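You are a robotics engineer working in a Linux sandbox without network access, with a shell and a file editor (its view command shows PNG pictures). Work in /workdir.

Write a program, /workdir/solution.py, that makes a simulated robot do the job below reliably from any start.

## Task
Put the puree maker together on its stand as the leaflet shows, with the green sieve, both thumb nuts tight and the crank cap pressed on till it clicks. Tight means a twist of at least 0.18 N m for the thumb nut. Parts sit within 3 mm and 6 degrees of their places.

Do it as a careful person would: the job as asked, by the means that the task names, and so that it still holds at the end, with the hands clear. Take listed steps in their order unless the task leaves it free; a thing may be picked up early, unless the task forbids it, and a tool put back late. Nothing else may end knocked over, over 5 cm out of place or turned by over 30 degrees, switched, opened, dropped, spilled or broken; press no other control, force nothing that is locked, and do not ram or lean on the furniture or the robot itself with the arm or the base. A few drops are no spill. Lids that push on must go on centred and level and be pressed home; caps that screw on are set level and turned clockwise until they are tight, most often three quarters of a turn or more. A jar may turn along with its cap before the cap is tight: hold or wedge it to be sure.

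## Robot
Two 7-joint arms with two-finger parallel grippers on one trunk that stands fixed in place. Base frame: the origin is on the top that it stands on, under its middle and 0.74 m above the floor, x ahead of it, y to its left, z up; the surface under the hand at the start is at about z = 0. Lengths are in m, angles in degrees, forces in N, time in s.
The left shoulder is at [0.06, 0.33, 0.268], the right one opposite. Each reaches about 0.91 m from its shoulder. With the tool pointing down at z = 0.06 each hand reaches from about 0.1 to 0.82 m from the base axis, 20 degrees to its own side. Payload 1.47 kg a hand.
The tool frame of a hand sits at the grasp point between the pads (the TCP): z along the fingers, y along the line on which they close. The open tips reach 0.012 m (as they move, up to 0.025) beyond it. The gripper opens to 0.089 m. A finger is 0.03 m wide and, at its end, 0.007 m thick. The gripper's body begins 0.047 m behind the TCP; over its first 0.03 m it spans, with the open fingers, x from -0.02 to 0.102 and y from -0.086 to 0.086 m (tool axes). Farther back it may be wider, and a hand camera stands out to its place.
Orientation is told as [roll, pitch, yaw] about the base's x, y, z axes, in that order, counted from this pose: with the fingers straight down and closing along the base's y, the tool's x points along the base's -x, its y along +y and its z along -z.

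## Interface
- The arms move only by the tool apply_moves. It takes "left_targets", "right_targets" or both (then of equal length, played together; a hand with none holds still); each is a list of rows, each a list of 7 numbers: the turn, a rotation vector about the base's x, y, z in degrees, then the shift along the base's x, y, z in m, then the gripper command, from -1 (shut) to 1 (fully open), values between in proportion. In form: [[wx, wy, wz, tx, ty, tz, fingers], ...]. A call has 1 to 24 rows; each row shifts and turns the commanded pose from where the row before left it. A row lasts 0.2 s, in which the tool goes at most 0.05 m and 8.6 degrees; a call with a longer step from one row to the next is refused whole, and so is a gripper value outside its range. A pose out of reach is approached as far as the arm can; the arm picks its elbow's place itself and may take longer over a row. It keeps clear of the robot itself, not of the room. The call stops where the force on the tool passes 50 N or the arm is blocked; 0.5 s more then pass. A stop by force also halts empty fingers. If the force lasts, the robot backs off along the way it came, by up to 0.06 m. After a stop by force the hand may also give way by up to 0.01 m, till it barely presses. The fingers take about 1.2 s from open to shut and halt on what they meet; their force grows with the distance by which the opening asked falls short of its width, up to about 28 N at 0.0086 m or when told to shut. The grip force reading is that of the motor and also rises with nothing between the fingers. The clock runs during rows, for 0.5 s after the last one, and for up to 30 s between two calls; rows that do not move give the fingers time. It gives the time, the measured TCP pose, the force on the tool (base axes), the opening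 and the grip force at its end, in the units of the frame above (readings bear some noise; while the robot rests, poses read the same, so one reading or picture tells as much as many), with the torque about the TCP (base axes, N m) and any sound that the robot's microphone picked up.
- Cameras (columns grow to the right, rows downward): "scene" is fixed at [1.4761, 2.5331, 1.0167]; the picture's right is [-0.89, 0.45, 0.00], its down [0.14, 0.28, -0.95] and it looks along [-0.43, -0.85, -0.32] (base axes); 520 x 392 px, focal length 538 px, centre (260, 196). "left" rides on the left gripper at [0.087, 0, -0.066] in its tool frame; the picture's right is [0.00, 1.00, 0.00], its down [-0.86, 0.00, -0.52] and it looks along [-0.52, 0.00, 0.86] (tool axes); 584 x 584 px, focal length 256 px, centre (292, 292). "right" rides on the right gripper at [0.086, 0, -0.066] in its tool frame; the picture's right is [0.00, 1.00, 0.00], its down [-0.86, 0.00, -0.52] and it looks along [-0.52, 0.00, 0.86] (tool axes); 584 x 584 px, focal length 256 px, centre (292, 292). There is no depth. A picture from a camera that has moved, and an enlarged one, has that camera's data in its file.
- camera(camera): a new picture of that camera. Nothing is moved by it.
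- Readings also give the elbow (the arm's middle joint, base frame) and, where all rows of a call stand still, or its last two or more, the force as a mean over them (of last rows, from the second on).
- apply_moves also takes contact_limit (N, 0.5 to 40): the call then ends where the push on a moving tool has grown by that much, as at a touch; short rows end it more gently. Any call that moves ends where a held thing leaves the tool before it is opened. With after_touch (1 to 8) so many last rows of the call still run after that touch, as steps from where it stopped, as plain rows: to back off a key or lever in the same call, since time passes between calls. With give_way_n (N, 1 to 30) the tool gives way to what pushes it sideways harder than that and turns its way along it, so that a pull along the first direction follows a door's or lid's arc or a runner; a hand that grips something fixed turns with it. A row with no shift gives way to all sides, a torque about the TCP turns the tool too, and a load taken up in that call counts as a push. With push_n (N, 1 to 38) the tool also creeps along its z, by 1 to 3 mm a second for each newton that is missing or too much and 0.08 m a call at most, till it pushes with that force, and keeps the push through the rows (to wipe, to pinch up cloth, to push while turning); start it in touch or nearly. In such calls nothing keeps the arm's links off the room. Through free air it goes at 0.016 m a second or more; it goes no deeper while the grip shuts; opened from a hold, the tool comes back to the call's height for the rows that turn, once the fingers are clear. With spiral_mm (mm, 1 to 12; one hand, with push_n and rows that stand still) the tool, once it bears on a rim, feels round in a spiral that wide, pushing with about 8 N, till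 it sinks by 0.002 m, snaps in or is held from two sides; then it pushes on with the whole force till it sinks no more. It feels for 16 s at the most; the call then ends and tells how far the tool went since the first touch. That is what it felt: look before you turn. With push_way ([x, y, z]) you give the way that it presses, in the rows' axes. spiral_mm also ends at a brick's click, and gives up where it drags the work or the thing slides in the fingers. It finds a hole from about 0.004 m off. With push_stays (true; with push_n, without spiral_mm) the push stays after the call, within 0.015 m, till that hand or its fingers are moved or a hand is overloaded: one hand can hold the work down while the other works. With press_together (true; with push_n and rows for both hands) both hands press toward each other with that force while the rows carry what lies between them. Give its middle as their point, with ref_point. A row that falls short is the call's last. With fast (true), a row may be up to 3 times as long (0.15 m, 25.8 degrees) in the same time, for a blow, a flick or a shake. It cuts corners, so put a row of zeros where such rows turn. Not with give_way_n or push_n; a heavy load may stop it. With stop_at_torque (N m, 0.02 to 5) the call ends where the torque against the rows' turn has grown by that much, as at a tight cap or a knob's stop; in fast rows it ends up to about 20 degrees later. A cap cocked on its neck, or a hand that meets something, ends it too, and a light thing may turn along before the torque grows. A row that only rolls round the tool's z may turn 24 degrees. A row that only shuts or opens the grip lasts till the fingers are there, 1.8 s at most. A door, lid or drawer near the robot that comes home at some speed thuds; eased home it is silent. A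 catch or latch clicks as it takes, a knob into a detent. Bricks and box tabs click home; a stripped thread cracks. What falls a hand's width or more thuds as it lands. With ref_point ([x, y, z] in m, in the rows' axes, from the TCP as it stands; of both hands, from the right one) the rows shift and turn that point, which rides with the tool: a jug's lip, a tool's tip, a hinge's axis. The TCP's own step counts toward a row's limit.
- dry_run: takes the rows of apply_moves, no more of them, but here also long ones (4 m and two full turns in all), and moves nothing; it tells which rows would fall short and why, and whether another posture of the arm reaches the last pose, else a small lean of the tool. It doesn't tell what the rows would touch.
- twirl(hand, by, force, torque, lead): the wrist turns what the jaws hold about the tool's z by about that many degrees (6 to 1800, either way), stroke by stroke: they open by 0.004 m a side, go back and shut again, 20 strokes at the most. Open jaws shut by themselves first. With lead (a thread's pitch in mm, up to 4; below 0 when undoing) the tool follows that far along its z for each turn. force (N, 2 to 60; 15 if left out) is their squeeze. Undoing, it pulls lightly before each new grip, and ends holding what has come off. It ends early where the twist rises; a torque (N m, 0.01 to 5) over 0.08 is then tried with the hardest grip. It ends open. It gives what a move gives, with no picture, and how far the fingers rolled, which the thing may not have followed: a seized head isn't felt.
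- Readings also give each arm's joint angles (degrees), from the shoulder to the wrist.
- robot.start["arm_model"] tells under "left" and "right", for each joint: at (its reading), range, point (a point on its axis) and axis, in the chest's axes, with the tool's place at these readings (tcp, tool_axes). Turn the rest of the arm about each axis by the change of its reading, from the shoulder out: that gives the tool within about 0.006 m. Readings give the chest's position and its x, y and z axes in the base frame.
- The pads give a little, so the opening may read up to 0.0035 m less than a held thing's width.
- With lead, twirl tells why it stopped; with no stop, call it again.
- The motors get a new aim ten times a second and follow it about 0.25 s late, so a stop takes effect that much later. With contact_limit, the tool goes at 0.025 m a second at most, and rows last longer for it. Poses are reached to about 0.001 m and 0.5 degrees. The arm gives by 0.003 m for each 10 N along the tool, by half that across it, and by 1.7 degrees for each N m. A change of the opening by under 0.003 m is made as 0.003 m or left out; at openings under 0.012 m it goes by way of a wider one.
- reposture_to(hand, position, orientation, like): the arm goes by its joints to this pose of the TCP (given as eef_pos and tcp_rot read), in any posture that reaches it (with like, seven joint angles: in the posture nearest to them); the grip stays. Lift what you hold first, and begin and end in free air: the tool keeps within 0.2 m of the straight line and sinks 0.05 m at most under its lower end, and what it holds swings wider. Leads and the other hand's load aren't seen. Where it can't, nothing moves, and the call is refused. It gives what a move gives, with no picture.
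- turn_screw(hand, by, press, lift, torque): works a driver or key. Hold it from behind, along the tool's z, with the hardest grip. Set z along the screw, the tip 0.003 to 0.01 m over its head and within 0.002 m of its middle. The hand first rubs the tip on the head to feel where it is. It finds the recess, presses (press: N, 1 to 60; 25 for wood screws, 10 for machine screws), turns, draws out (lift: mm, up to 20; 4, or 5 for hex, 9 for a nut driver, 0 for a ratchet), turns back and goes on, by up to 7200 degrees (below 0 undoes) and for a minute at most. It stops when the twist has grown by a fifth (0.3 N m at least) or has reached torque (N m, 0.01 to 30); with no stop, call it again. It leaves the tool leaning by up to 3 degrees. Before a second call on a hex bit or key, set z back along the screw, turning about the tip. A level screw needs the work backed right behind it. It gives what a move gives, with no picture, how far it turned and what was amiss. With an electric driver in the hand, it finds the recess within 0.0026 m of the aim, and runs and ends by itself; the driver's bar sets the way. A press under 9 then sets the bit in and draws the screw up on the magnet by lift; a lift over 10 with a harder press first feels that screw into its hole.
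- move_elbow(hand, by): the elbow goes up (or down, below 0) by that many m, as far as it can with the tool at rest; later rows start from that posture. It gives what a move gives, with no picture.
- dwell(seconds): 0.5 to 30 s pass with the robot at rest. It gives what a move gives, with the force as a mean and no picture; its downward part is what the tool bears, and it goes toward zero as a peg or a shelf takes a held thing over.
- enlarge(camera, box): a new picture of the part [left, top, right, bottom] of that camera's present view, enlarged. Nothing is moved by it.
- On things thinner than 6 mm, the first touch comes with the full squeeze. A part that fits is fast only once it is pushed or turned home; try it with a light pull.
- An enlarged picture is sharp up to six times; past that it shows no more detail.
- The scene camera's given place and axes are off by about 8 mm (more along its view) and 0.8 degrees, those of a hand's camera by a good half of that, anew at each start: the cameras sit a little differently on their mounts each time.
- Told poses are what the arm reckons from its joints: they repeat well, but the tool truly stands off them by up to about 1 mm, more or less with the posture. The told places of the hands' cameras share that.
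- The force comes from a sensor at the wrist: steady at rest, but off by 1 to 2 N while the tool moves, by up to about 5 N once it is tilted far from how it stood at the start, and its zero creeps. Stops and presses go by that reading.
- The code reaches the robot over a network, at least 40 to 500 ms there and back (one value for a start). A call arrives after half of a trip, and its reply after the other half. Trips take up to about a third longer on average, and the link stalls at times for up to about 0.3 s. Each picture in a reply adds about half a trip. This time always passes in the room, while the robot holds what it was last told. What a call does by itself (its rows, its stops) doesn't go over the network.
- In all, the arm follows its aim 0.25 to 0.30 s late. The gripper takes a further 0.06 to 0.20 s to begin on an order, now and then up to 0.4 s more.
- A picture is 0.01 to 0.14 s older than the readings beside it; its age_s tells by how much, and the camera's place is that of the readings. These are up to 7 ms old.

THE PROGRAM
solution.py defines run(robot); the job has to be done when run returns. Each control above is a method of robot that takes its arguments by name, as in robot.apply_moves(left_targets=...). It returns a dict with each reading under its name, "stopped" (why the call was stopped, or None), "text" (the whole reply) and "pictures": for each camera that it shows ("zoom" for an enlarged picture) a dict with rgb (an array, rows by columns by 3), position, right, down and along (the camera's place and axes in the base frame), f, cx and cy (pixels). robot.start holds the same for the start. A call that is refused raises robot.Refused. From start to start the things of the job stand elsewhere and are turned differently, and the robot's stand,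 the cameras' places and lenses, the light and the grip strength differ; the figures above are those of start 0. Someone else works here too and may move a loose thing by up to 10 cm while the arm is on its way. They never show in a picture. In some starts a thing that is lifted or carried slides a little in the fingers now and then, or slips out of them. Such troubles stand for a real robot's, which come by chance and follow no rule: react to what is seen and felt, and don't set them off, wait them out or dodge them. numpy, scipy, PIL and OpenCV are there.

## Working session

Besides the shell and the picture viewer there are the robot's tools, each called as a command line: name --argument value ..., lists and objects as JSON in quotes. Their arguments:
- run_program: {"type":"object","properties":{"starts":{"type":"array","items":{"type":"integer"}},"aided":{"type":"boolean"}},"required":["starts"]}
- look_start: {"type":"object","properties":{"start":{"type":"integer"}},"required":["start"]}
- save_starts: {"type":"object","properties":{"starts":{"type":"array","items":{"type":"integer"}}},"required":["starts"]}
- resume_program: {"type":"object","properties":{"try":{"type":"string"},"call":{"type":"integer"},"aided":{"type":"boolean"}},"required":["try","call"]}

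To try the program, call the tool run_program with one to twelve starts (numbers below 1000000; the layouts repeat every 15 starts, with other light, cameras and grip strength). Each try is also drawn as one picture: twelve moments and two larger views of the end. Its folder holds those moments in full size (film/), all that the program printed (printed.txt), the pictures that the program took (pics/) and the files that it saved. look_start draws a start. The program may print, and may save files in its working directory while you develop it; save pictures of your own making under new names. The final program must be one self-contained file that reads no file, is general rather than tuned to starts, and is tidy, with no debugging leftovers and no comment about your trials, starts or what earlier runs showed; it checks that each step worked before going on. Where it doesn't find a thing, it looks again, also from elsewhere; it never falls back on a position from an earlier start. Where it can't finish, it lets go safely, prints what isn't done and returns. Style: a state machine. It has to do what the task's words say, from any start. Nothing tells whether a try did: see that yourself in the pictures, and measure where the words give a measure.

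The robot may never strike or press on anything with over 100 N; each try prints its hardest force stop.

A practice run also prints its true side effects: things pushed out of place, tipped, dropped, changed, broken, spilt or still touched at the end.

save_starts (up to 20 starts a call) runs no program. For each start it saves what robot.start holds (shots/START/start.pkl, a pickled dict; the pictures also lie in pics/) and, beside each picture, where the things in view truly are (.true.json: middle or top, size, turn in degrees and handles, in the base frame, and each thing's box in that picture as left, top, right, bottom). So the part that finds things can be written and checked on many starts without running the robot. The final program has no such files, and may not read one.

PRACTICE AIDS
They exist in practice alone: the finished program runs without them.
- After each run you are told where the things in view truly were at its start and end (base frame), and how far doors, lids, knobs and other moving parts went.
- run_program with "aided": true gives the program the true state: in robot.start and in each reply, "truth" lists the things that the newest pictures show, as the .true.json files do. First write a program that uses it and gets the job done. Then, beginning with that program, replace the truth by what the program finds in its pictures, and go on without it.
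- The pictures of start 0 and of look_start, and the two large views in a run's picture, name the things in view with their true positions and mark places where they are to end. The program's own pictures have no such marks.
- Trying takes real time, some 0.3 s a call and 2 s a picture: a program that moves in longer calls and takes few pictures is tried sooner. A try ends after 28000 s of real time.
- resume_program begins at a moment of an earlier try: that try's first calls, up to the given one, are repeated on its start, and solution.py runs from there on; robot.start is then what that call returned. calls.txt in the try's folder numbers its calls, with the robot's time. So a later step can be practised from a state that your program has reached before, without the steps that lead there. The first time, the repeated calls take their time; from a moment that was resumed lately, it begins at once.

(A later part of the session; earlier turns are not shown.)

```bash
cd /workdir; cat src/a_base.py src/b_kin.py src/c_shape.py
```

```text
"""Assemble the puree maker on its stand, in the order of the leaflet.

The hand cameras find the parts by colour and shape and measure them by fitting outline models.
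Each camera is calibrated on the stand before its hand is used.  A state machine (class Job)
fetches one part after the other, seats it by sight and feel, and checks it before going on.
Lengths are in metres, angles in radians unless a name says otherwise.
"""
from dataclasses import dataclass, field
from functools import cached_property
from itertools import product

import cv2
import numpy as np
from scipy.spatial import Delaunay, cKDTree
from scipy.spatial.transform import Rotation

rad, deg = np.radians, np.degrees
UP = np.array([0.0, 0.0, 1.0])
TOOL_DOWN = np.diag([-1.0, 1.0, -1.0])


# ---------------------------------------------------------------- geometry

def norm(v):
    return np.linalg.norm(v, axis=-1)


def unit(v):
    return v / np.maximum(norm(v), 1e-12)[..., None]


def wrap(angle, period=2 * np.pi):
    return (angle + period / 2) % period - period / 2


def turn(axis, angle):
    """Rotation matrices about coordinate axis 0, 1 or 2, for one angle or an array of them."""
    angle = np.asarray(angle, float)
    i, j = (axis + 1) % 3, (axis + 2) % 3
    m = np.zeros(angle.shape + (3, 3))
    m[..., axis, axis] = 1
    m[..., i, i] = m[..., j, j] = np.cos(angle)
    m[..., j, i] = np.sin(angle)
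    m[..., i, j] = -m[..., j, i]
    return m


def rotvec(matrix):
    return Rotation.from_matrix(matrix).as_rotvec()


def rotmat(vector):
    return cv2.Rodrigues(np.asarray(vector, float))[0]


class Pose:
    """A rigid transform: position p and rotation R."""

    def __init__(self, p=(0, 0, 0), R=None):
        self.p = np.array(p, float)
        self.R = np.eye(3) if R is None else np.array(R, float)

    @staticmethod
    def level(x, y, z=0.0, yaw=0.0):
        return Pose((x, y, z), turn(2, yaw))

    def __matmul__(self, other):
        return Pose(self(other.p), self.R @ other.R)

    def __call__(self, points):
        return np.asarray(points) @ self.R.T + self.p

    def inverse(self):
        return Pose(-self.p @ self.R, self.R.T)

    def shifted(self, by):
        return Pose(self.p + by, self.R)

    def at_height(self, z):
        return Pose((self.p[0], self.p[1], z), self.R)

    def toward(self, other, share):
        return Pose(self.p + share * (other.p - self.p), rotmat(share * rotvec(other.R @ self.R.T)) @ self.R)

    @property
    def yaw(self):
        return np.arctan2(self.R[1, 0] - self.R[0, 1], self.R[0, 0] + self.R[1, 1])

    @property
    def tilt(self):
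        return np.arccos(np.clip(self.R[2, 2], -1, 1))


def tool_at(position, yaw):
    """The tool pointing down, its camera looking in the direction yaw."""
    return Pose(position, turn(2, yaw) @ TOOL_DOWN)


# ---------------------------------------------------------------- kinematics

class Arm:
    """Forward and closed-form inverse kinematics, with all joints counted about +z or +y."""

    def __init__(self, model, chest):
        points, axes = np.array(model["point"]), unit(np.array(model["axis"]))
        tcp, frame = np.array(model["tcp"]), np.array(model["tool_axes"]).T
        for i, reading in enumerate(rad(model["at"])):
            back = rotmat(-reading * axes[i])
            points[i + 1:] = (points[i + 1:] - points[i]) @ back.T + points[i]
            axes[i + 1:] = axes[i + 1:] @ back.T
            tcp, frame = back @ (tcp - points[i]) + points[i], back @ frame
        self.sign = np.sign(axes.sum(1))
        self.low, self.high = np.sort(rad(model["range"]) * self.sign[:, None]).T
        self.shoulder = points[0] + chest
        self.upper, self.fore, self.hand = (
            link * (1, 0, 1) for link in (points[3] - points[0], points[4] - points[3], tcp - points[4]))
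        self.flange = np.round(frame)

    def forward(self, q):
        """Elbow, wrist and TCP positions and the tool's rotation."""
        q = np.asarray(q)
        m = turn(2, q[..., 0]) @ turn(1, q[..., 1]) @ turn(2, q[..., 2])
        elbow = self.shoulder + m @ self.upper
        m = m @ turn(1, q[..., 3])
        wrist = elbow + m @ self.fore
        m = m @ turn(2, q[..., 4]) @ turn(1, q[..., 5])
        return elbow, wrist, wrist + m @ self.hand, m @ turn(2, q[..., 6]) @ self.flange

    def tool(self, q):
        return Pose(*self.forward(q)[2:])

    def limbs(self, q):
        """Spheres (x, y, z, radius) along the arm, from its foot to the gripper's body."""
        elbow, wrist, tcp, frame = self.forward(q)
        joints = [self.shoulder * (1, 1, 0), self.shoulder, elbow, wrist, tcp - 0.25 * frame[:, 2],
                  tcp - 0.11 * frame[:, 2]]
        return np.concatenate([np.c_[np.linspace(a, b, n), np.full(n, r)] for a, b, n, r in zip(
            joints, joints[1:], (7, 7, 8, 2, 4), (0.065, 0.065, 0.055, 0.05, 0.05))])

    def postures(self, pose):
        """The joint angles that reach a pose, sampled over the last joint's range."""
        q7 = rad(np.arange(-170, 171, 5.0))
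        m6 = pose.R @ self.flange.T @ turn(2, -q7)
        wrist, hinge = pose.p - self.shoulder - m6 @ self.hand, m6[..., 1]
        a, b = norm(self.upper), norm(self.fore)
        bend = (norm(wrist) ** 2 - a * a - b * b) / (2 * a * b)
        q4 = (np.arccos(bend.clip(-1, 1)) + np.arctan2(self.upper[0], self.upper[2])
              - np.arctan2(self.fore[0], self.fore[2]))
        elbow = turn(1, q4)
        line, forearm = unit(self.upper + elbow @ self.fore), elbow[..., 2]
        along = (line * forearm).sum(1)
        across = forearm - along[:, None] * line
        local = np.stack([line, unit(across), np.cross(line, unit(across))], -2)
        wrist = unit(wrist)
        lean = (wrist * hinge).sum(1)
        side = hinge - lean[:, None] * wrist
        swivel = -along * lean / np.maximum(norm(across) * norm(side), 1e-9)
        possible = (abs(bend) < 1) & (abs(swivel) < 1)
        rest = np.sqrt((1 - swivel ** 2).clip(0))[:, None] * np.cross(wrist, unit(side))
        found = []
        for branch in (1, -1):
            out = swivel[:, None] * unit(side) + branch * rest
            m3 = np.stack([wrist, out, np.cross(wrist, out)], -1) @ local
            n = np.swapaxes(m3 @ elbow, 1, 2) @ m6
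            q5, q6 = np.arctan2(-n[:, 0, 1], n[:, 1, 1]), np.arctan2(-n[:, 2, 0], n[:, 2, 2])
            for s in (1, -1):
                q = np.c_[np.arctan2(s * m3[:, 1, 2], s * m3[:, 0, 2]), s * np.arccos(m3[:, 2, 2].clip(-1, 1)),
                          np.arctan2(s * m3[:, 2, 1], -s * m3[:, 2, 0]), q4, q5, q6, q7]
                found.append(q[possible & ((q > self.low) & (q < self.high)).all(1)])
        return np.concatenate(found)

    def strain(self, q):
        """A cost that grows near the joints' ends, with the elbow's swivel and with a flipped wrist."""
        room = np.minimum(q - self.low, self.high - q)
        near_end = (np.maximum(0, 1 - room / rad([25, 35, 25, 14, 12, 15, 35])) ** 2).sum(-1)
        stretched = np.maximum(0, 1 - (q[..., 3] - rad(22)) / rad(35)) ** 2
        swivel = np.sin(q[..., 4]) ** 2 + 0.3 * q[..., 2] ** 2
        return 4 * near_end + 4 * stretched + swivel + 0.6 * (abs(q[..., 4]) > np.pi / 2)


# ---------------------------------------------------------------- shapes

FAR, ALL, NEAR = -1, 0, 1
# Colour weights under which a face is brighter than what lies around it.
YELLOW, GREEN, RED, WHITE = (0.5, 0.5, -1.2), (-1, 1, 0), (1, -1.2, 0), (0, 0, 1)
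STEEL, BLACK, PALE = (-0.3, 0, 1), (-0.5, -0.5, 0), (1, 0, 0)


def arc(radius, z, angles, x=0.0, y=0.0):
    return np.stack(np.broadcast_arrays(x + radius * np.cos(angles), y + radius * np.sin(angles), z), 1)


def disc(radius, z, x=0.0, y=0.0, sides=None):
    """A polygon whose sides touch the circle, the first of them facing +x."""
    sides = sides or 4 * int(np.clip(radius / 0.0015, 4, 18))
    return arc(radius / np.cos(np.pi / sides), z, (np.arange(sides) - 0.5) * 2 * np.pi / sides, x, y)


def hole(*args, **options):
    return disc(*args, **options)[::-1]


def slab(x0, x1, half_width, z, corner=0.0):
    quarter = np.linspace(0, np.pi / 2, 4 if corner else 1)
    w = half_width - corner
    centres = [(x1 - corner, w), (x0 + corner, w), (x0 + corner, -w), (x1 - corner, -w)]
    return np.concatenate([arc(corner, z, quarter + k * np.pi / 2, *c) for k, c in enumerate(centres)])


@dataclass
class Solid:
    """A convex prism under a counter-clockwise outline; a clockwise outline is a hole.

    Its top edge shows in the given tone on the side named by rim, its lower edge if foot is set.
    """
    top: np.ndarray
    low: float = 0.0
    tone: tuple = None
    rim: int = FAR
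    foot: bool = False

    @property
    def filled(self):
        return cv2.contourArea(self.top[:, :2].astype(np.float32), oriented=True) > 0

    @property
    def corners(self):
        return np.r_[self.top, self.top * (1, 1, 0) + self.low * UP]

    def border(self):
        """Points along the outline and the outward normals there."""
        sides = np.roll(self.top, -1, 0) - self.top
        spacing = np.clip(norm(sides).sum() / 24, 0.001, 0.008)
        counts = np.maximum(1, np.round(norm(sides) / spacing)).astype(int)
        shares = np.concatenate([(np.arange(n) + 0.5) / n for n in counts])
        sides = np.repeat(sides, counts, 0)
        return np.repeat(self.top, counts, 0) + shares[:, None] * sides, unit(np.cross(sides, UP))

    def covers(self, points):
        outline = (1000 * self.top[:, :2]).astype(np.float32)
        inside = [cv2.pointPolygonTest(outline, tuple(1000 * p[:2]), True) > -0.5 for p in points]
        return np.array(inside) & (points[:, 2] > self.low - 0.001) & (points[:, 2] < self.top[:, 2].max() + 0.001)


class Shape:
    """The model of a thing, made of solids.

    It is searched for by its colour on a map of the given level and cell size.
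    Its form repeats after so many degrees, 0 if it is round.
    """

    def __init__(self, colour, level, cell, repeat, *solids):
        self.colour, self.level, self.cell, self.repeat = colour, level, cell, rad(repeat)
        self.solids = [solid for solid in solids if solid.filled]
        self.holes = [solid for solid in solids if not solid.filled]
        self.cloud = np.concatenate([solid.border()[0] for solid in self.solids])
        self.radius, self.height = norm(self.cloud[:, :2]).max(), self.cloud[:, 2].max()
        edges = []
        for solid in solids:
            if solid.tone is None:
                continue
            points, normals = solid.border()
            for line, side in [(points, solid.rim)] + solid.foot * [(points * (1, 1, 0) + solid.low * UP, NEAR)]:
                free = np.ones(len(line), bool)
                for other in self.solids:
                    if other is not solid and solid.filled:
                        free &= ~other.covers(line)
                edges.append(np.c_[line, normals, np.tile((*solid.tone, side), (len(line), 1))][free])
        self.points, self.normals, self.tones, self.sides = np.split(np.concatenate(edges), [3, 6, 9], 1)
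        steps = int(np.ceil(self.repeat * self.radius / (3 * cell)))
        self.templates = [(yaw, self.template(yaw)) for yaw in np.linspace(0, self.repeat, steps, False)]
        self.templates = self.templates or [(0.0, self.template(0.0))]

    def template(self, yaw):
        """A kernel that answers to the thing's plan on a bare surround."""
        half = int(self.radius / self.cell) + 6
        plan = np.zeros((2, 2 * half + 1, 2 * half + 1), np.uint8)
        for solid in self.solids + self.holes:
            cells = (solid.top @ turn(2, yaw).T)[:, :2] / self.cell + half
            cv2.fillPoly(plan[int(not solid.filled)], [np.round(16 * cells).astype(np.int32)], 1, shift=4)
        inside = (cv2.distanceTransform(plan[0], cv2.DIST_L2, 3) > 1.2) & (plan[1] == 0)
        away = cv2.distanceTransform(1 - plan[0], cv2.DIST_L2, 3)
        around = (away > 1.2) & (away < 4.5)
        return (inside / inside.sum() - around / around.sum()).astype(np.float32) / 2


POST, STUD_TIP = 0.085, 0.1428
ENDS = (-POST, POST)
LOBES = np.linspace(0, 2 * np.pi, 48, False)
BLADE = Pose(0.002 * UP, turn(0, rad(21)))(
    np.r_[arc(0.038, 0.0, rad(np.linspace(0, 72, 7))), [(0.008, 0.008, 0), (0.008, 0, 0)]])

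STAND = Shape(
    "mint", 0.012, 0.005, 180,
    Solid(slab(-0.1148, 0.1148, 0.0648, 0.011, 0.025), 0, GREEN),
    Solid(disc(0.0422, 0.0176), 0.012, PALE), Solid(hole(0.038, 0.0176), 0.012, PALE),
    *(Solid(disc(0.0042, 0.0134, x, y), 0.012, (1, -1, 0), foot=True) for x in ENDS for y in (-0.042, 0.042)),
    *(Solid(disc(0.0074, 0.1117, x), 0.012, WHITE, NEAR) for x in ENDS),
    *(Solid(disc(0.004, STUD_TIP, x), 0.1117) for x in ENDS))
BOWL = Shape("yellow", 0.045, 0.004, 0, Solid(disc(0.05, 0.052), 0, YELLOW), Solid(hole(0.034, 0.003)))
HOPPER = Shape(
    "light", 0.05, 0.004, 180,
    Solid(disc(0.064, 0.05), 0, WHITE), Solid(hole(0.04, 0.003)),
    *(Solid(slab(x, x + 0.023, 0.011, 0.0497), 0.044, WHITE) for x in (-POST, POST - 0.023)),
    *(Solid(disc(0.013, 0.05, x), 0.044, WHITE, ALL) for x in ENDS),
    *(Solid(hole(0.0045, 0.05, x), 0.044, WHITE, ALL) for x in ENDS))
SIEVE, COARSE_SIEVE = (
    Shape(colour, 0.003, 0.004, 0, Solid(disc(0.041, 0.0027), 0, tone), Solid(disc(0.0065, 0.018)))
    for colour, tone in (("green", GREEN), ("red", RED)))
PADDLE = Shape(
    "dark", 0.012, 0.0025, 120,
    *(Solid(BLADE @ turn(2, rad(k)).T, 0, BLACK, ALL) for k in (0, 120, 240)),
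    Solid(disc(0.012, 0.021)), Solid(disc(0.0055, 0.076)), Solid(disc(0.0027, 0.088), 0.076, STEEL, ALL))
BAR = Shape(
    "light", 0.007, 0.0025, 180,
    Solid(slab(-POST, POST, 0.0076, 0.0067), 0, STEEL, ALL),
    Solid(disc(0.0123, 0.0158), 0, STEEL, ALL), Solid(hole(0.0063, 0.0158), 0, STEEL, ALL),
    *(Solid(disc(0.0114, 0.0073, x), 0, STEEL, ALL) for x in ENDS),
    *(Solid(hole(0.0045, 0.0073, x), 0, STEEL, ALL) for x in ENDS))
NUT = Shape("dark", 0.012, 0.002, 45, Solid(arc(0.0137 + 0.0006 * np.cos(8 * LOBES), 0.0162, LOBES), 0.006, BLACK, foot=True))
CRANK = Shape(
    "red", 0.012, 0.0025, 360,
    Solid(disc(0.012, 0.012), 0, RED, foot=True), Solid(hole(0.0051, 0.012, sides=6), 0, PALE, ALL),
    Solid(slab(0, 0.06, 0.008, 0.0068), 0.0008, RED, foot=True),
    Solid(disc(0.0098, 0.0375, 0.052), 0.007, RED), Solid(disc(0.005, 0.04, 0.052), 0.0375))
CAP = Shape("light", 0.015, 0.002, 0, Solid(disc(0.0115, 0.0157), 0, WHITE), Solid(disc(0.008, 0.019), 0.0157))
CROCK = Shape("blue", 0.075, 0.005, 0, Solid(disc(0.073, 0.085), 0, STEEL))
```

```bash
cd /workdir; cat src/d_view.py src/e_scene.py
```

```text
# ---------------------------------------------------------------- seeing

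WOOD = np.array([147.0, 110.0, 74.5], np.float32)
CUBE = np.array([(x, y, z) for x in (0, 1) for y in (0, 1) for z in (0, 1)])
BALL = np.concatenate([arc(np.cos(a), np.sin(a), rad(np.arange(0, 360, 30))) for a in rad([-60, -30, 0, 30, 60])])
MAST = np.array([(0, 0, z, 0.045) for z in np.arange(0, 0.6, 0.04)])


def ramp(x, zero, one):
    return np.clip((x - zero) / (one - zero), 0, 1)


def tip_depth(width):
    """How far the fingertips reach beyond the TCP at an opening."""
    return np.interp(width, [0, 0.011, 0.027, 0.045, 0.068, 0.089], [0.0247, 0.0253, 0.0252, 0.0238, 0.0197, 0.0124])


def gripper_boxes(width):
    """The fingers and the body as boxes (lowest and highest corner) in the tool frame."""
    w, tip = width / 2, tip_depth(width)
    finger = np.array([[(-0.015, w, -0.05), (0.015, w + 0.007, tip)],
                       [(-0.015, w, -0.05), (0.015, w + 0.013, tip - 0.009)],
                       [(-0.017, w, -0.05), (0.017, w + 0.03, tip - 0.038)],
                       [(-0.02, w, -0.06), (0.02, w + 0.046, tip - 0.052)]])
    body = [[(-0.03, -0.052, -0.085), (0.03, 0.052, -0.047)]]
    return np.concatenate([finger, np.sort(finger * (1, -1, 1), 1), body])


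class View:
    """One picture of a hand camera, with the spheres (x, y, z, radius) that the arms filled then."""

    def __init__(self, picture, hand, limbs):
        axes = np.c_[picture["right"], picture["down"], picture["along"]]
        self.told = Pose(picture["position"], Rotation.from_matrix(axes).as_matrix())
        self.f, self.centre = picture["f"], np.array([picture["cx"], picture["cy"]]) - 0.5
        self.raw = cv2.GaussianBlur(np.asarray(picture["rgb"], np.float32), (0, 0), 0.8)
        self.hand, self.tool, self.width, self.limbs = hand, hand.pose, hand.width, limbs

    @property
    def camera(self):
        return self.told @ self.hand.mount

    def pixels(self, local):
        return self.centre + self.f * local[..., :2] / np.maximum(local[..., 2:], 0.004)

    def project(self, points):
        return self.pixels(self.camera.inverse()(points))

    def sample(self, image, pixels):
        pixels = pixels.astype(np.float32)
        return cv2.remap(image, pixels[..., 0], pixels[..., 1], cv2.INTER_LINEAR)

    def cover(self, mask, points, margin=2):
        """Clear the mask where the convex hull of the points shows."""
        pixels = self.project(points).clip(-20000, 20000)
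        hull = cv2.convexHull(np.round(pixels).astype(np.int32))
        cv2.fillConvexPoly(mask, hull, 0)
        cv2.polylines(mask, [hull], True, 0, 2 * margin)

    def open_part(self):
        """A mask of the pixels that the gripper does not hide."""
        mask = np.ones(self.raw.shape[:2], np.float32)
        for low, high in gripper_boxes(self.width):
            self.cover(mask, self.tool(low + CUBE * (high - low)), 4)
        return mask

    def open_table(self):
        """A mask of the pixels that no part of the robot hides."""
        mask = self.open_part()
        mask[:2], mask[-2:], mask[:, :2], mask[:, -2:] = 0, 0, 0, 0
        for sphere in np.r_[self.limbs, MAST]:
            if self.camera.inverse()(sphere[:3])[2] > sphere[3] + 0.03:
                self.cover(mask, sphere[:3] + sphere[3] * BALL)
        return mask

    @cached_property
    def colours(self):
        """How much each pixel belongs to each class of colour."""
        rgb = self.raw * self.hand.gain
        log, light = np.log(rgb + 8), rgb.mean(2)
        a, b = log[..., 0] - log[..., 1], log[..., 2] - log[..., 1]
        found = {
            "yellow": ramp(b, -0.65, -0.9) * ramp(a, -0.2, -0.05),
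            "red": ramp(a, 0.42, 0.6),
            "green": ramp(a, -0.1, -0.3) * ramp(b, -0.15, -0.23),
            "mint": ramp(a, -0.11, -0.19) * ramp(b, -0.25, -0.17) * ramp(b, 0.1, 0.02) * ramp(light, 55, 75),
            "blue": ramp(b - a, 0.2, 0.4) * ramp(b, 0.05, 0.12)}
        plain = 1 - np.max(list(found.values()), 0)
        warm = ramp(a - b, 0.2, 0.45)
        found["dark"] = plain * np.maximum((1 - warm) * ramp(light, 105, 80), ramp(light, 55, 40))
        found["light"] = plain * (1 - warm) * ramp(light, 80, 105)
        found["wood"] = plain * warm * ramp(light, 40, 55)
        return found

    def edges(self, shape, local, reach, mask):
        """Search across the shape's visible edges, the shape standing at `local` in the camera frame.

        Gives the model points, the edge pixels, their normals, and where an edge was found.
        """
        points, normals = local(shape.points), shape.normals @ local.R.T
        facing = -(unit(points) * normals).sum(1)
        pixels = self.pixels(points)
        along = unit(self.pixels(points + 1e-4 * np.cross(local.R[:, 2], normals)) - pixels)
        across = along[:, ::-1] * (1, -1)
        across *= np.sign(((self.pixels(points + 1e-4 * normals) - pixels) * across).sum(1))[:, None]
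        span = np.clip(reach * self.f / np.median(points[:, 2]), 3, 60)
        steps = np.arange(-span - 1, span + 1.1, 0.5)
        usable = (shape.sides[:, 0] * facing > -0.03) & (self.sample(mask, pixels[None])[0] > 0.99)
        lines = pixels[:, None] + across[:, None] * steps[:, None]
        colours = sum(self.sample(self.raw, lines + k * along[:, None]) for k in (-1.5, 0, 1.5)) / 3
        profile = (colours * self.hand.gain * shape.tones[:, None]).sum(2)
        clear = self.sample(mask, lines) > 0.99
        drop = (profile[:, :-4] - profile[:, 4:]) * clear[:, :-4] * clear[:, 4:]
        steps, rows = steps[2:-2], np.arange(len(points))
        best = np.argmax(drop * np.exp(-0.5 * (steps / span) ** 2), 1).clip(1, len(steps) - 2)
        a, b, c = (drop[rows, best + k] for k in (-1, 0, 1))
        offset = steps[best] + 0.5 * np.clip((c - a) / np.maximum(2 * (2 * b - a - c), 1e-6), -1, 1)
        return shape.points[usable], (pixels + across * offset[:, None])[usable], across[usable], b[usable] > 5


def fit(shape, views, place, spread, reaches):
    """Fit the parameters x of place(x, view), the shape's pose in that view's camera frame.

    They start at 0 with the given spread.  Gives them, and the share of the edges that agree.
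    """
    x, spread = np.zeros(len(spread)), np.array(spread)
    masks = [view.open_part() for view in views]
    for reach in reaches:
        found = [view.edges(shape, place(x, view), reach, mask) for view, mask in zip(views, masks)]
        strong = np.concatenate([edges[3] for edges in found])
        if strong.sum() < 10:
            return x, 0.0
        scale = np.concatenate([np.full(len(edges[0]), place(x, view).p[2] / view.f)
                                for view, edges in zip(views, found)])

        def misses(x):
            return scale * np.concatenate([((view.pixels(place(x, view)(points)) - at) * normals).sum(1)
                                           for view, (points, at, normals, _) in zip(views, found)])

        noise = np.maximum(0.5 * scale, 0.0001)
        for _ in range(4):
            miss = misses(x)
            slope = np.stack([(misses(x + 1e-3 * step) - miss) / 1e-3 for step in np.diag(spread)], 1)
            weight = strong / noise ** 2 / (1 + (miss / np.maximum(noise, reach / 4)) ** 2) ** 2
            weight *= 30 * len(views) / strong.sum()
            x = x - spread * np.linalg.solve(slope.T * weight @ slope + np.eye(len(x)),
                                             slope.T * weight @ miss + x / spread)
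    return x, np.mean(strong & (abs(misses(x)) < 3 * noise + 0.0001))


def nudge(x):
    """The pose given by a shift and a rotation vector."""
    return Pose(x[:3], rotmat(x[3:6]))


def locate(shape, views, guess, spread=(0.01, 0.01, 1e-6, 1e-6, 1e-6, 0.3),
           reaches=(0.006, 0.003, 0.0015, 0.0007, 0.0005)):
    """A shape's pose near a guess, and the share of its edges that agree."""
    spread = np.array(spread) * (1, 1, 1, 1, 1, 1 if shape.repeat else 1e-6)
    x, quality = fit(shape, views, lambda x, view: view.camera.inverse() @ guess @ nudge(x), spread, reaches)
    return guess @ nudge(x), quality


def match(shape, view, mask, middle, half):
    """The best score and pose of a shape lying on the table within a square about a point."""
    steps = np.arange(-half - shape.radius - 0.015, half + shape.radius + 0.015, shape.cell)
    grid = np.stack(np.broadcast_arrays(middle[0] + steps, middle[1] + steps[:, None], shape.level), -1)
    pixels = view.project(grid)
    plan = view.sample((view.colours[shape.colour] - view.colours["wood"]) * mask, pixels)
    rows, columns = np.nonzero(plan > 0.5)
    best = 0.0, Pose()
    if len(rows):
        pad = len(shape.templates[0][1]) // 2
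        part = np.s_[max(rows.min() - pad, 0):rows.max() + pad, max(columns.min() - pad, 0):columns.max() + pad]
        grid, plan = grid[part], plan[part]
        allowed = (abs(grid - middle)[..., :2] <= half).all(2)
        for yaw, template in shape.templates:
            scores = cv2.filter2D(plan, -1, template, borderType=cv2.BORDER_CONSTANT) * allowed
            cell = np.unravel_index(scores.argmax(), scores.shape)
            if scores[cell] > best[0]:
                best = scores[cell], Pose.level(*grid[cell][:2], 0, yaw)
    return best


# ---------------------------------------------------------------- the table

def sheet(across, up):
    """Points in the plane of the leaflet, whose frame lies mid its lower edge with x to the back."""
    across, up = (grid.ravel() for grid in np.meshgrid(across, up))
    return np.c_[0.155 * up, 0.21 * across, 0.265 * up]


LEAFLET_HULL = np.r_[sheet([-1, 1], [0, 1]), slab(0, 0.2, 0.21, 0.0)]
LEAFLET_CLOUD = np.r_[sheet(np.linspace(-1, 1, 22), np.linspace(0, 1, 18)), Solid(slab(0, 0.2, 0.21, 0.01)).border()[0]]


def find_leaflet(views, stand):
    """The pose of the leaflet, which faces the stand, and how well it fits."""
    maps = [(view.colours["light"] - view.colours["wood"]) * view.open_table() for view in views]

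    def best(candidates, inset):
        span = np.linspace(0.05, 0.95, 6)
        inner = np.r_[sheet([inset - 1, 1 - inset], span), sheet(2 * span - 1, [inset, 1 - inset])]
        outer = np.r_[sheet([-inset - 1, 1 + inset], span), sheet(2 * span - 1, [-inset, 1 + inset])]
        points = np.r_[inner, outer * (1, 1, 0) + np.maximum(outer[:, 2:], 0) * UP]
        points = points @ np.swapaxes(turn(2, candidates[:, 2]), 1, 2) + candidates[:, None] * (1, 1, 0)
        seen = sum(view.sample(paper, view.project(points)) for view, paper in zip(views, maps))
        scores = (seen[:, :len(inner)] - seen[:, len(inner):]).mean(1)
        return candidates[scores.argmax()], scores.max()

    way, distance, skew = (grid.ravel() for grid in np.meshgrid(
        rad(np.arange(0, 360, 6)), np.arange(0.12, 0.5, 0.03), rad(np.arange(-48, 49, 8))))
    found, score = best(np.c_[stand.p[:2] + distance[:, None] * np.c_[np.cos(way), np.sin(way)], way + skew], 0.15)
    around = np.stack(np.meshgrid(*[np.arange(-3, 4)] * 3), -1).reshape(-1, 3)
    for step in (0.008, 0.003):
        found, _ = best(found + around * (step, step, 3 * step), 10 * step)
    return Pose.level(*found[:2], 0, found[2]), score


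@dataclass(eq=False)
class Thing:
    name: str
    shape: Shape
    pose: Pose = None
    fixed: bool = False
    false_spots: list = field(default_factory=list)


class Scene:
    """What is known of the things on the table."""

    def __init__(self, feet):
        self.leaflet, self.feet = None, feet
        self.columns = np.concatenate([disc(radius, z, *foot) for z in np.arange(0.02, 0.4, 0.03)
                                       for foot, radius in [((0, 0), 0.04)] + [(foot, 0.065) for foot in feet]])
        self.things = [Thing(name, shape) for name, shape in (
            ("stand", STAND), ("crock", CROCK), ("hopper", HOPPER), ("bowl", BOWL), ("green sieve", SIEVE),
            ("red sieve", COARSE_SIEVE), ("bridge bar", BAR), ("paddle", PADDLE), ("crank", CRANK),
            ("first thumb nut", NUT), ("second thumb nut", NUT), ("crank cap", CAP))]
        self.stand = self.things[0]

    def __getitem__(self, name):
        return next(thing for thing in self.things if thing.name == name)

    def search(self, thing, views, masks, middle=None, half=0.6):
        """Where a thing shows best in the views, or None; by default anywhere below the cameras."""
        found = []
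        for view, mask in zip(views, masks):
            mask = mask.copy()
            for spot in thing.false_spots:
                view.cover(mask, spot(thing.shape.cloud))
            found.append((*match(thing.shape, view, mask, view.camera.p if middle is None else middle, half), view))
        score, pose, view = max(found, key=lambda item: item[0])
        if score < 0.55:
            return None
        refined, quality = locate(thing.shape, [view], pose)
        return refined if quality > 0.5 else pose

    def update(self, views, skip=()):
        """Find the loose things in the views, large ones first: known ones nearby, others anywhere."""
        masks = [view.open_table() for view in views]
        for view, mask in zip(views, masks):
            if self.leaflet:
                view.cover(mask, self.leaflet(LEAFLET_HULL))
        for thing in sorted(self.things, key=lambda thing: not thing.fixed):
            if thing in skip:
                continue
            if thing.pose is None:
                thing.pose = self.search(thing, views, masks)
            elif not thing.fixed:
                thing.pose = (self.search(thing, views, masks, thing.pose.p, 0.015)
                              or self.search(thing, views, masks, thing.pose.p, 0.13) or thing.pose)
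            for view, mask in zip(views, masks):
                for solid in thing.shape.solids if thing.pose else ():
                    view.cover(mask, thing.pose(solid.corners))

    def obstacles(self, but=None):
        """Points on the tops of all things but one."""
        clouds = [thing.pose(thing.shape.cloud) for thing in self.things if thing.pose and thing is not but]
        return np.concatenate(clouds + [self.leaflet(LEAFLET_CLOUD), self.columns])

    def free_spots(self, thing, count=6):
        """Places on the table with room all round for a thing and the hand, the best first."""
        known = np.array([*self.feet, self.leaflet.p[:2], *(other.pose.p[:2] for other in self.things if other.pose)])
        spots = np.stack(np.meshgrid(np.arange(0, 0.7, 0.02), np.arange(-0.7, 0.7, 0.02)), -1).reshape(-1, 2)
        spots = spots[Delaunay(known).find_simplex(spots) >= 0]
        points = self.obstacles(but=thing)
        need = np.maximum(thing.shape.radius + 0.025, np.where(points[:, 2] > 0.06, 0.09, 0.05))
        room = (norm(spots[:, None] - points[:, :2]) - need).min(1)
        reach = np.min([abs(norm(spots - foot) - 0.38) for foot in self.feet], 0)
        merit = 4 * np.minimum(room, 0.03) - reach - 0.3 * norm(spots - self.stand.pose.p[:2])
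        chosen = []
        for spot in spots[np.argsort(-merit)][room[np.argsort(-merit)] > -0.015]:
            if len(chosen) < count and all(norm(spot - other) > 0.05 for other in chosen):
                chosen.append(spot)
        return chosen
```

```bash
cd /workdir; cat src/f_hand.py src/g_plan.py
```

```text
# ---------------------------------------------------------------- the hands

FULL_OPENING = 0.089
SIDES = {"left": 1, "right": -1}


class Hand:
    """One arm with its gripper and camera, and its latest readings."""

    def __init__(self, robot, side, team):
        self.robot, self.side, self.team = robot, side, team
        self.arm = Arm(robot.start["arm_model"][side], robot.start["chest position"])
        self.mount, self.gain, self.stand = Pose(), np.ones(3, np.float32), None
        self.read(robot.start)
        self.grip = min(1.0, 2 * self.width / FULL_OPENING - 1)

    def read(self, reply):
        side = self.side
        turned = Rotation.from_euler("xyz", reply[side + "_tcp_rot"], degrees=True)
        self.pose = Pose(reply[side + "_eef_pos"], turned.as_matrix() @ TOOL_DOWN)
        self.q = rad(reply[side + "_joint angles"]) * self.arm.sign
        self.force, self.width = np.array(reply[side + "_contact_force"]), reply[side + "_width"]
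        self.reply = reply

    def call(self, control, **arguments):
        """Run a control of the robot; True unless it was stopped."""
        self.read(getattr(self.robot, control)(**arguments))
        return not self.reply["stopped"]

    def rows(self, path, step):
        rows, here = [], self.pose
        for goal in path:
            shift, spin = goal.p - here.p, deg(rotvec(goal.R @ here.R.T))
            count = int(max(1, np.ceil(norm(shift) / step), np.ceil(norm(spin) / 8)))
            rows += [np.r_[spin / count, shift / count, self.grip].tolist()] * count
            here = goal
        return rows

    def play(self, rows, **options):
        return all(self.call("apply_moves", **{self.side + "_targets": rows[i:i + 24]}, **options)
                   for i in range(0, len(rows), 24))

    def move(self, *path, step=0.04, **options):
        return self.play(self.rows(path, step), **options)

    def stay(self, count=1, **options):
        return self.play([[0, 0, 0, 0, 0, 0, self.grip]] * count, **options)

    def can_follow(self, *path):
        rows = [[*deg(rotvec(b.R @ a.R.T)).tolist(), *(b.p - a.p).tolist(), self.grip]
                for a, b in zip((self.pose, *path), path)]
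        try:
            return "fall short" not in self.robot.dry_run(**{self.side + "_targets": rows})["text"]
        except self.robot.Refused:
            return False

    def near(self, goal, distance, angle):
        return norm(goal.p - self.pose.p) < distance and norm(rotvec(goal.R @ self.pose.R.T)) < rad(angle)

    def set_opening(self, width):
        self.grip = float(np.clip(2 * width / FULL_OPENING - 1, -1, 1))
        self.stay()

    def reposture(self, q):
        """Go by the joints to a posture; False if the robot refuses or is stopped."""
        goal = self.arm.tool(q)
        try:
            return self.call("reposture_to", hand=self.side, position=goal.p.tolist(),
                             orientation=Rotation.from_matrix(goal.R @ TOOL_DOWN).as_euler("xyz", True).tolist(),
                             like=deg(q * self.arm.sign).tolist())
        except self.robot.Refused:
            return False

    def balance(self, views):
        """Set the camera's colour gain by the wood of the table."""
        table = np.stack(np.meshgrid(np.arange(0.1, 0.5, 0.01), np.arange(-0.4, 0.4, 0.01), 0), -1).reshape(1, -1, 3)
        rgb = np.concatenate([view.sample(view.raw, view.project(table))[0] for view in views])
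        self.gain = WOOD / np.median(rgb[(rgb[:, 0] > 1.08 * rgb[:, 1]) & (rgb[:, 1] > 1.08 * rgb[:, 2])], 0)

    def look(self, points=None, margin=0.008):
        """A view of the hand's camera, enlarged on the points if some are given."""
        limbs = np.concatenate([hand.arm.limbs(hand.q) for hand in self.team])
        if points is None:
            view = View(self.robot.camera(camera=self.side)["pictures"][self.side], self, limbs)
            self.lens = view.tool.inverse() @ view.told, view.f, view.centre, len(view.raw)
            return view
        camera, f, centre, size = self.lens
        local = (self.pose @ camera @ self.mount).inverse()(points)
        depth = np.maximum(local[:, 2:], 0.02)
        pixels, pad = centre + f * local[:, :2] / depth, f * margin / depth
        low, high = (pixels - pad).min(0).clip(0, size), (pixels + pad).max(0).clip(0, size)
        width = int(np.clip((high - low).max(), size / 6 + 1, size))
        left, top = np.clip((low + high - width) / 2, 0, size - width).astype(int).tolist()
        reply = self.robot.enlarge(camera=self.side, box=[left, top, left + width, top + width])
        return View(reply["pictures"]["zoom"], self, limbs)


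# ---------------------------------------------------------------- planning

ALOFT, HOVER = 0.36, 0.09
ROUND = tuple(range(0, 360, 15))
BULK = np.array([[(0.03, -0.016, 0), (0.103, 0.016, -0.053)],
                 [(-0.056, -0.045, 0), (0.0, 0.045, -0.078)],
                 [(-0.05, -0.055, 0), (0.05, 0.055, -0.15)]])


def rim_grasps(radius, z, slope, ways):
    """Grasps on a sloping wall, the fingertips at that radius and height, each with its penalty."""
    wall = Pose((radius, 0, z), turn(1, rad(slope)))
    return [(Pose(R=turn(2, rad(way))) @ wall @ tool_at(tip_depth(0.005) * UP, rad(side)), 0.0)
            for way in ways for side in (90, -90)]


def pinch_grasps(width, z, yaws, x=0.0, leans=(0,)):
    """Grasps from above with the fingertips at height z, leaning about the closing line."""
    return [(Pose((x, 0, z + 0.015 * abs(np.sin(rad(lean)))), turn(2, rad(yaw)) @ turn(1, rad(lean)))
             @ tool_at(tip_depth(width) * UP, 0), abs(lean) / 15) for yaw in yaws for lean in leans]


@dataclass
class Step:
    """How one part is taken and where it belongs.

    x, z and yaws (degrees) give its place on the stand, entry the height above that place
    from which it can touch.  The fingers read about `width` on it and open to `opening`.
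    The spare grasps only serve to take it out of a tight spot.
    """
    name: str
    x: float
    z: float
    yaws: tuple
    entry: float
    width: float
    opening: float
    grasps: list
    spare: list


def pinch_step(name, x, z, yaws, entry, width, height, ways=ROUND, offsets=(0,), spare=()):
    grasps, leaning = ([grasp for offset in offsets for grasp in pinch_grasps(width, height, ways, offset, leans)]
                       for leans in ((0,), (-25, -13, 13, 25)))
    return Step(name, x, z, yaws, entry, width, width + 0.018, grasps, leaning + list(spare))


FLATS = np.arange(16) * 22.5
STEPS = [
    Step("bowl", 0, 0.012, ROUND, 0.008, 0.005, 0.024, rim_grasps(0.0458, 0.034, 9, ROUND), []),
    Step("hopper", 0, 0.0675, (0, 180), 0.032, 0.005, 0.024,
         rim_grasps(0.054, 0.0345, 29, (90, 270, 75, 105, 255, 285)),
         rim_grasps(0.054, 0.0345, 29, (45, 60, 120, 135, 225, 240, 300, 315))),
    pinch_step("green sieve", 0, 0.0705, ROUND, 0.014, 0.013, 0.005),
    pinch_step("paddle", 0, 0.0735, (0, 120, 240), 0.016, 0.011, 0.036),
    pinch_step("bridge bar", 0, 0.1175, (0, 180), 0.045, 0.015, 0.0015, (0, 180), (-0.031, 0.031),
               pinch_grasps(0.015, 0.0015, (0, 180), -0.055) + pinch_grasps(0.015, 0.0015, (0, 180), 0.055)),
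    pinch_step("first thumb nut", -POST, 0.1245, ROUND, 0.019, 0.027, 0.004, FLATS),
    pinch_step("second thumb nut", POST, 0.1245, ROUND, 0.019, 0.027, 0.004, FLATS),
    pinch_step("crank", 0, 0.1375, (-60,), 0.025, 0.024, 0.002, (0, 180),
               spare=pinch_grasps(0.019, 0.018, ROUND, 0.052, (0, -20, 20))),
    pinch_step("crank cap", 0, 0.1495, ROUND, 0.013, 0.023, 0.004)]


def clearance(tool, width, points):
    """The least distance from the hand, and all that lies behind it, to points it could touch."""
    boxes = np.concatenate([gripper_boxes(width), BULK])
    boxes[:, 0, 2] = -0.3
    lowest = tool(boxes[0, 1] * (CUBE * (2, 2, 0) - (1, 1, -1)))[:, 2].min()
    points = points[(points[:, 2] > lowest - 0.001) & (norm(points[:, :2] - tool.p[:2]) < 0.25)]
    local = tool.inverse()(points)[:, None]
    return norm(np.maximum(0, np.maximum(boxes[:, 0] - local, local - boxes[:, 1]))).min(initial=0.1)


def crowding(tool, width, points):
    """A cost for little room round the hand, infinite where it would not fit."""
    room = clearance(tool, width, points)
    return np.inf if room < 0.003 else 16 * max(0, 1 - room / 0.018) ** 3


def posture_for(hand, pose, like=None):
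    """The best joint angles for a pose and their cost; near the given ones, if any."""
    arm = hand.arm
    q = arm.postures(pose)
    if not len(q):
        return None, np.inf
    elbow, wrist = arm.forward(q)[:2]
    cost = arm.strain(q) + 30 * np.maximum(0, 0.33 - elbow[:, 2])
    limbs = np.linspace(elbow, wrist, 6)[..., :2]
    for column, radius in (((0, 0), 0.08), (arm.shoulder[:2] * (1, -1), 0.13)):
        cost += 10 * np.maximum(0, 1 - (norm(limbs - column).min(0) - radius) / 0.05) ** 2
    if like is not None:
        cost += (np.maximum(0, abs(q - like) - rad([15, 60, 15, 70, 30, 60, 20])) ** 2).sum(1) * 4
    return q[cost.argmin()], cost.min()


def aloft(hand, pose):
    """A pose high above the given one, drawn in or out to where the arm is at ease."""
    out = (pose.p - hand.arm.shoulder) * (1, 1, 0)
    return pose.shifted(unit(out) * min(0, 0.6 - norm(out))).at_height(ALOFT)


def backed(tool, distance):
    return tool.shifted(-distance * tool.R[:, 2])


@dataclass
class Plan:
    """A hand, its grasp in the part's frame, the part's goal, and the postures on the way."""
    cost: float
    hand: Hand
    grasp: Pose
    goal: Pose
    aside: bool
    pick: np.ndarray
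    place: np.ndarray
    stage: np.ndarray = None


def make_plans(step, thing, scene, hands):
    """The ways to bring a part to its place, or else to a spot with more room, best first."""
    points, known = scene.obstacles(but=thing), {}

    def rate(hand, tool, rise):
        key = (hand.side, *np.round(tool.p, 3), *np.round(tool.R, 2).ravel())
        if key not in known:
            known[key] = None, crowding(tool, step.opening, points)
            if known[key][1] < np.inf:
                q, cost = posture_for(hand, tool)
                above = posture_for(hand, backed(tool, HOVER).shifted(rise * UP), q)[1] if cost < np.inf else 0
                known[key] = q, known[key][1] + cost + above / 2
        return known[key]

    def plans_for(hand, grasps, goals, aside):
        picks = [(*rate(hand, thing.pose @ grasp, 0.08), grasp, penalty) for grasp, penalty in grasps]
        for pick, pick_cost, grasp, penalty in sorted(picks, key=lambda p: p[1] + p[3])[:4 if aside else None]:
            for goal in goals if pick_cost < np.inf else ():
                place, place_cost = rate(hand, goal @ grasp, 0)
                if place_cost < np.inf:
                    change = abs(place - pick)
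                    cost = 5 * aside + penalty + pick_cost + place_cost + 0.15 * change.sum() + 3 * (change[4] > 2)
                    yield Plan(cost, hand, grasp, goal, aside, pick, place)

    plans = [plan for hand in hands for plan in plans_for(
        hand, step.grasps, [hand.stand @ Pose.level(step.x, 0, step.z, yaw) for yaw in rad(step.yaws)], False)]
    if min((plan.cost for plan in plans), default=np.inf) > 6:
        spots = [Pose.level(*spot, 0, yaw) for spot in scene.free_spots(thing) for yaw in rad(ROUND[::3])]
        plans += [plan for hand in hands for plan in plans_for(hand, step.grasps + step.spare, spots, True)]
    for plan in sorted(plans, key=lambda plan: plan.cost):
        hover = backed(thing.pose @ plan.grasp, HOVER)
        stage = aloft(plan.hand, hover)
        plan.stage, cost = posture_for(plan.hand, stage, plan.pick)
        if cost < 20 and all(clearance(hover.toward(stage, share), step.opening, points) > 0.003
                             for share in np.linspace(0, 1, 8)):
            yield plan


def carry_paths(plan, start, end, held, shape, points):
    """Level ways for the tool from above start to above end that keep hand and part clear, low ones first."""
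    shares = np.linspace(0, 1, 13)
    _, _, swept, frames = plan.hand.arm.forward(plan.pick + shares[:, None] * (plan.place - plan.pick))
    swing = np.unwrap([Pose(R=frame @ frames[0].T).yaw for frame in frames])[-1]
    swing += wrap(Pose(R=end.R @ start.R.T).yaw - swing)
    line = start.p + shares[:, None] * (end.p - start.p)
    bow = swept - swept[0] - shares[:, None] * (swept[-1] - swept[0])
    under = start.p[2] - (start @ held).p[2]
    for level in np.arange(max(start.p[2], end.p[2]) - under, 0.33, 0.03):
        tall = points[points[:, 2] > level - 0.02]
        tree = cKDTree(tall[:, :2])
        for way, turns in product((line + bow, line), (shares, ramp(shares, 0.4, 1), ramp(shares, 0, 0.6))):
            path = [Pose(p, turn(2, swing * share) @ start.R).at_height(level + under) for p, share in zip(way, turns)]
            rooms = np.array([min(tree.query((tool @ held)(shape.cloud)[:, :2])[0].min(),
                                  clearance(tool, plan.hand.width, tall)) for tool in path])
            if rooms.min() >= min(0.02, 0.7 * rooms[0], 0.7 * rooms[-1]):
                yield path
```

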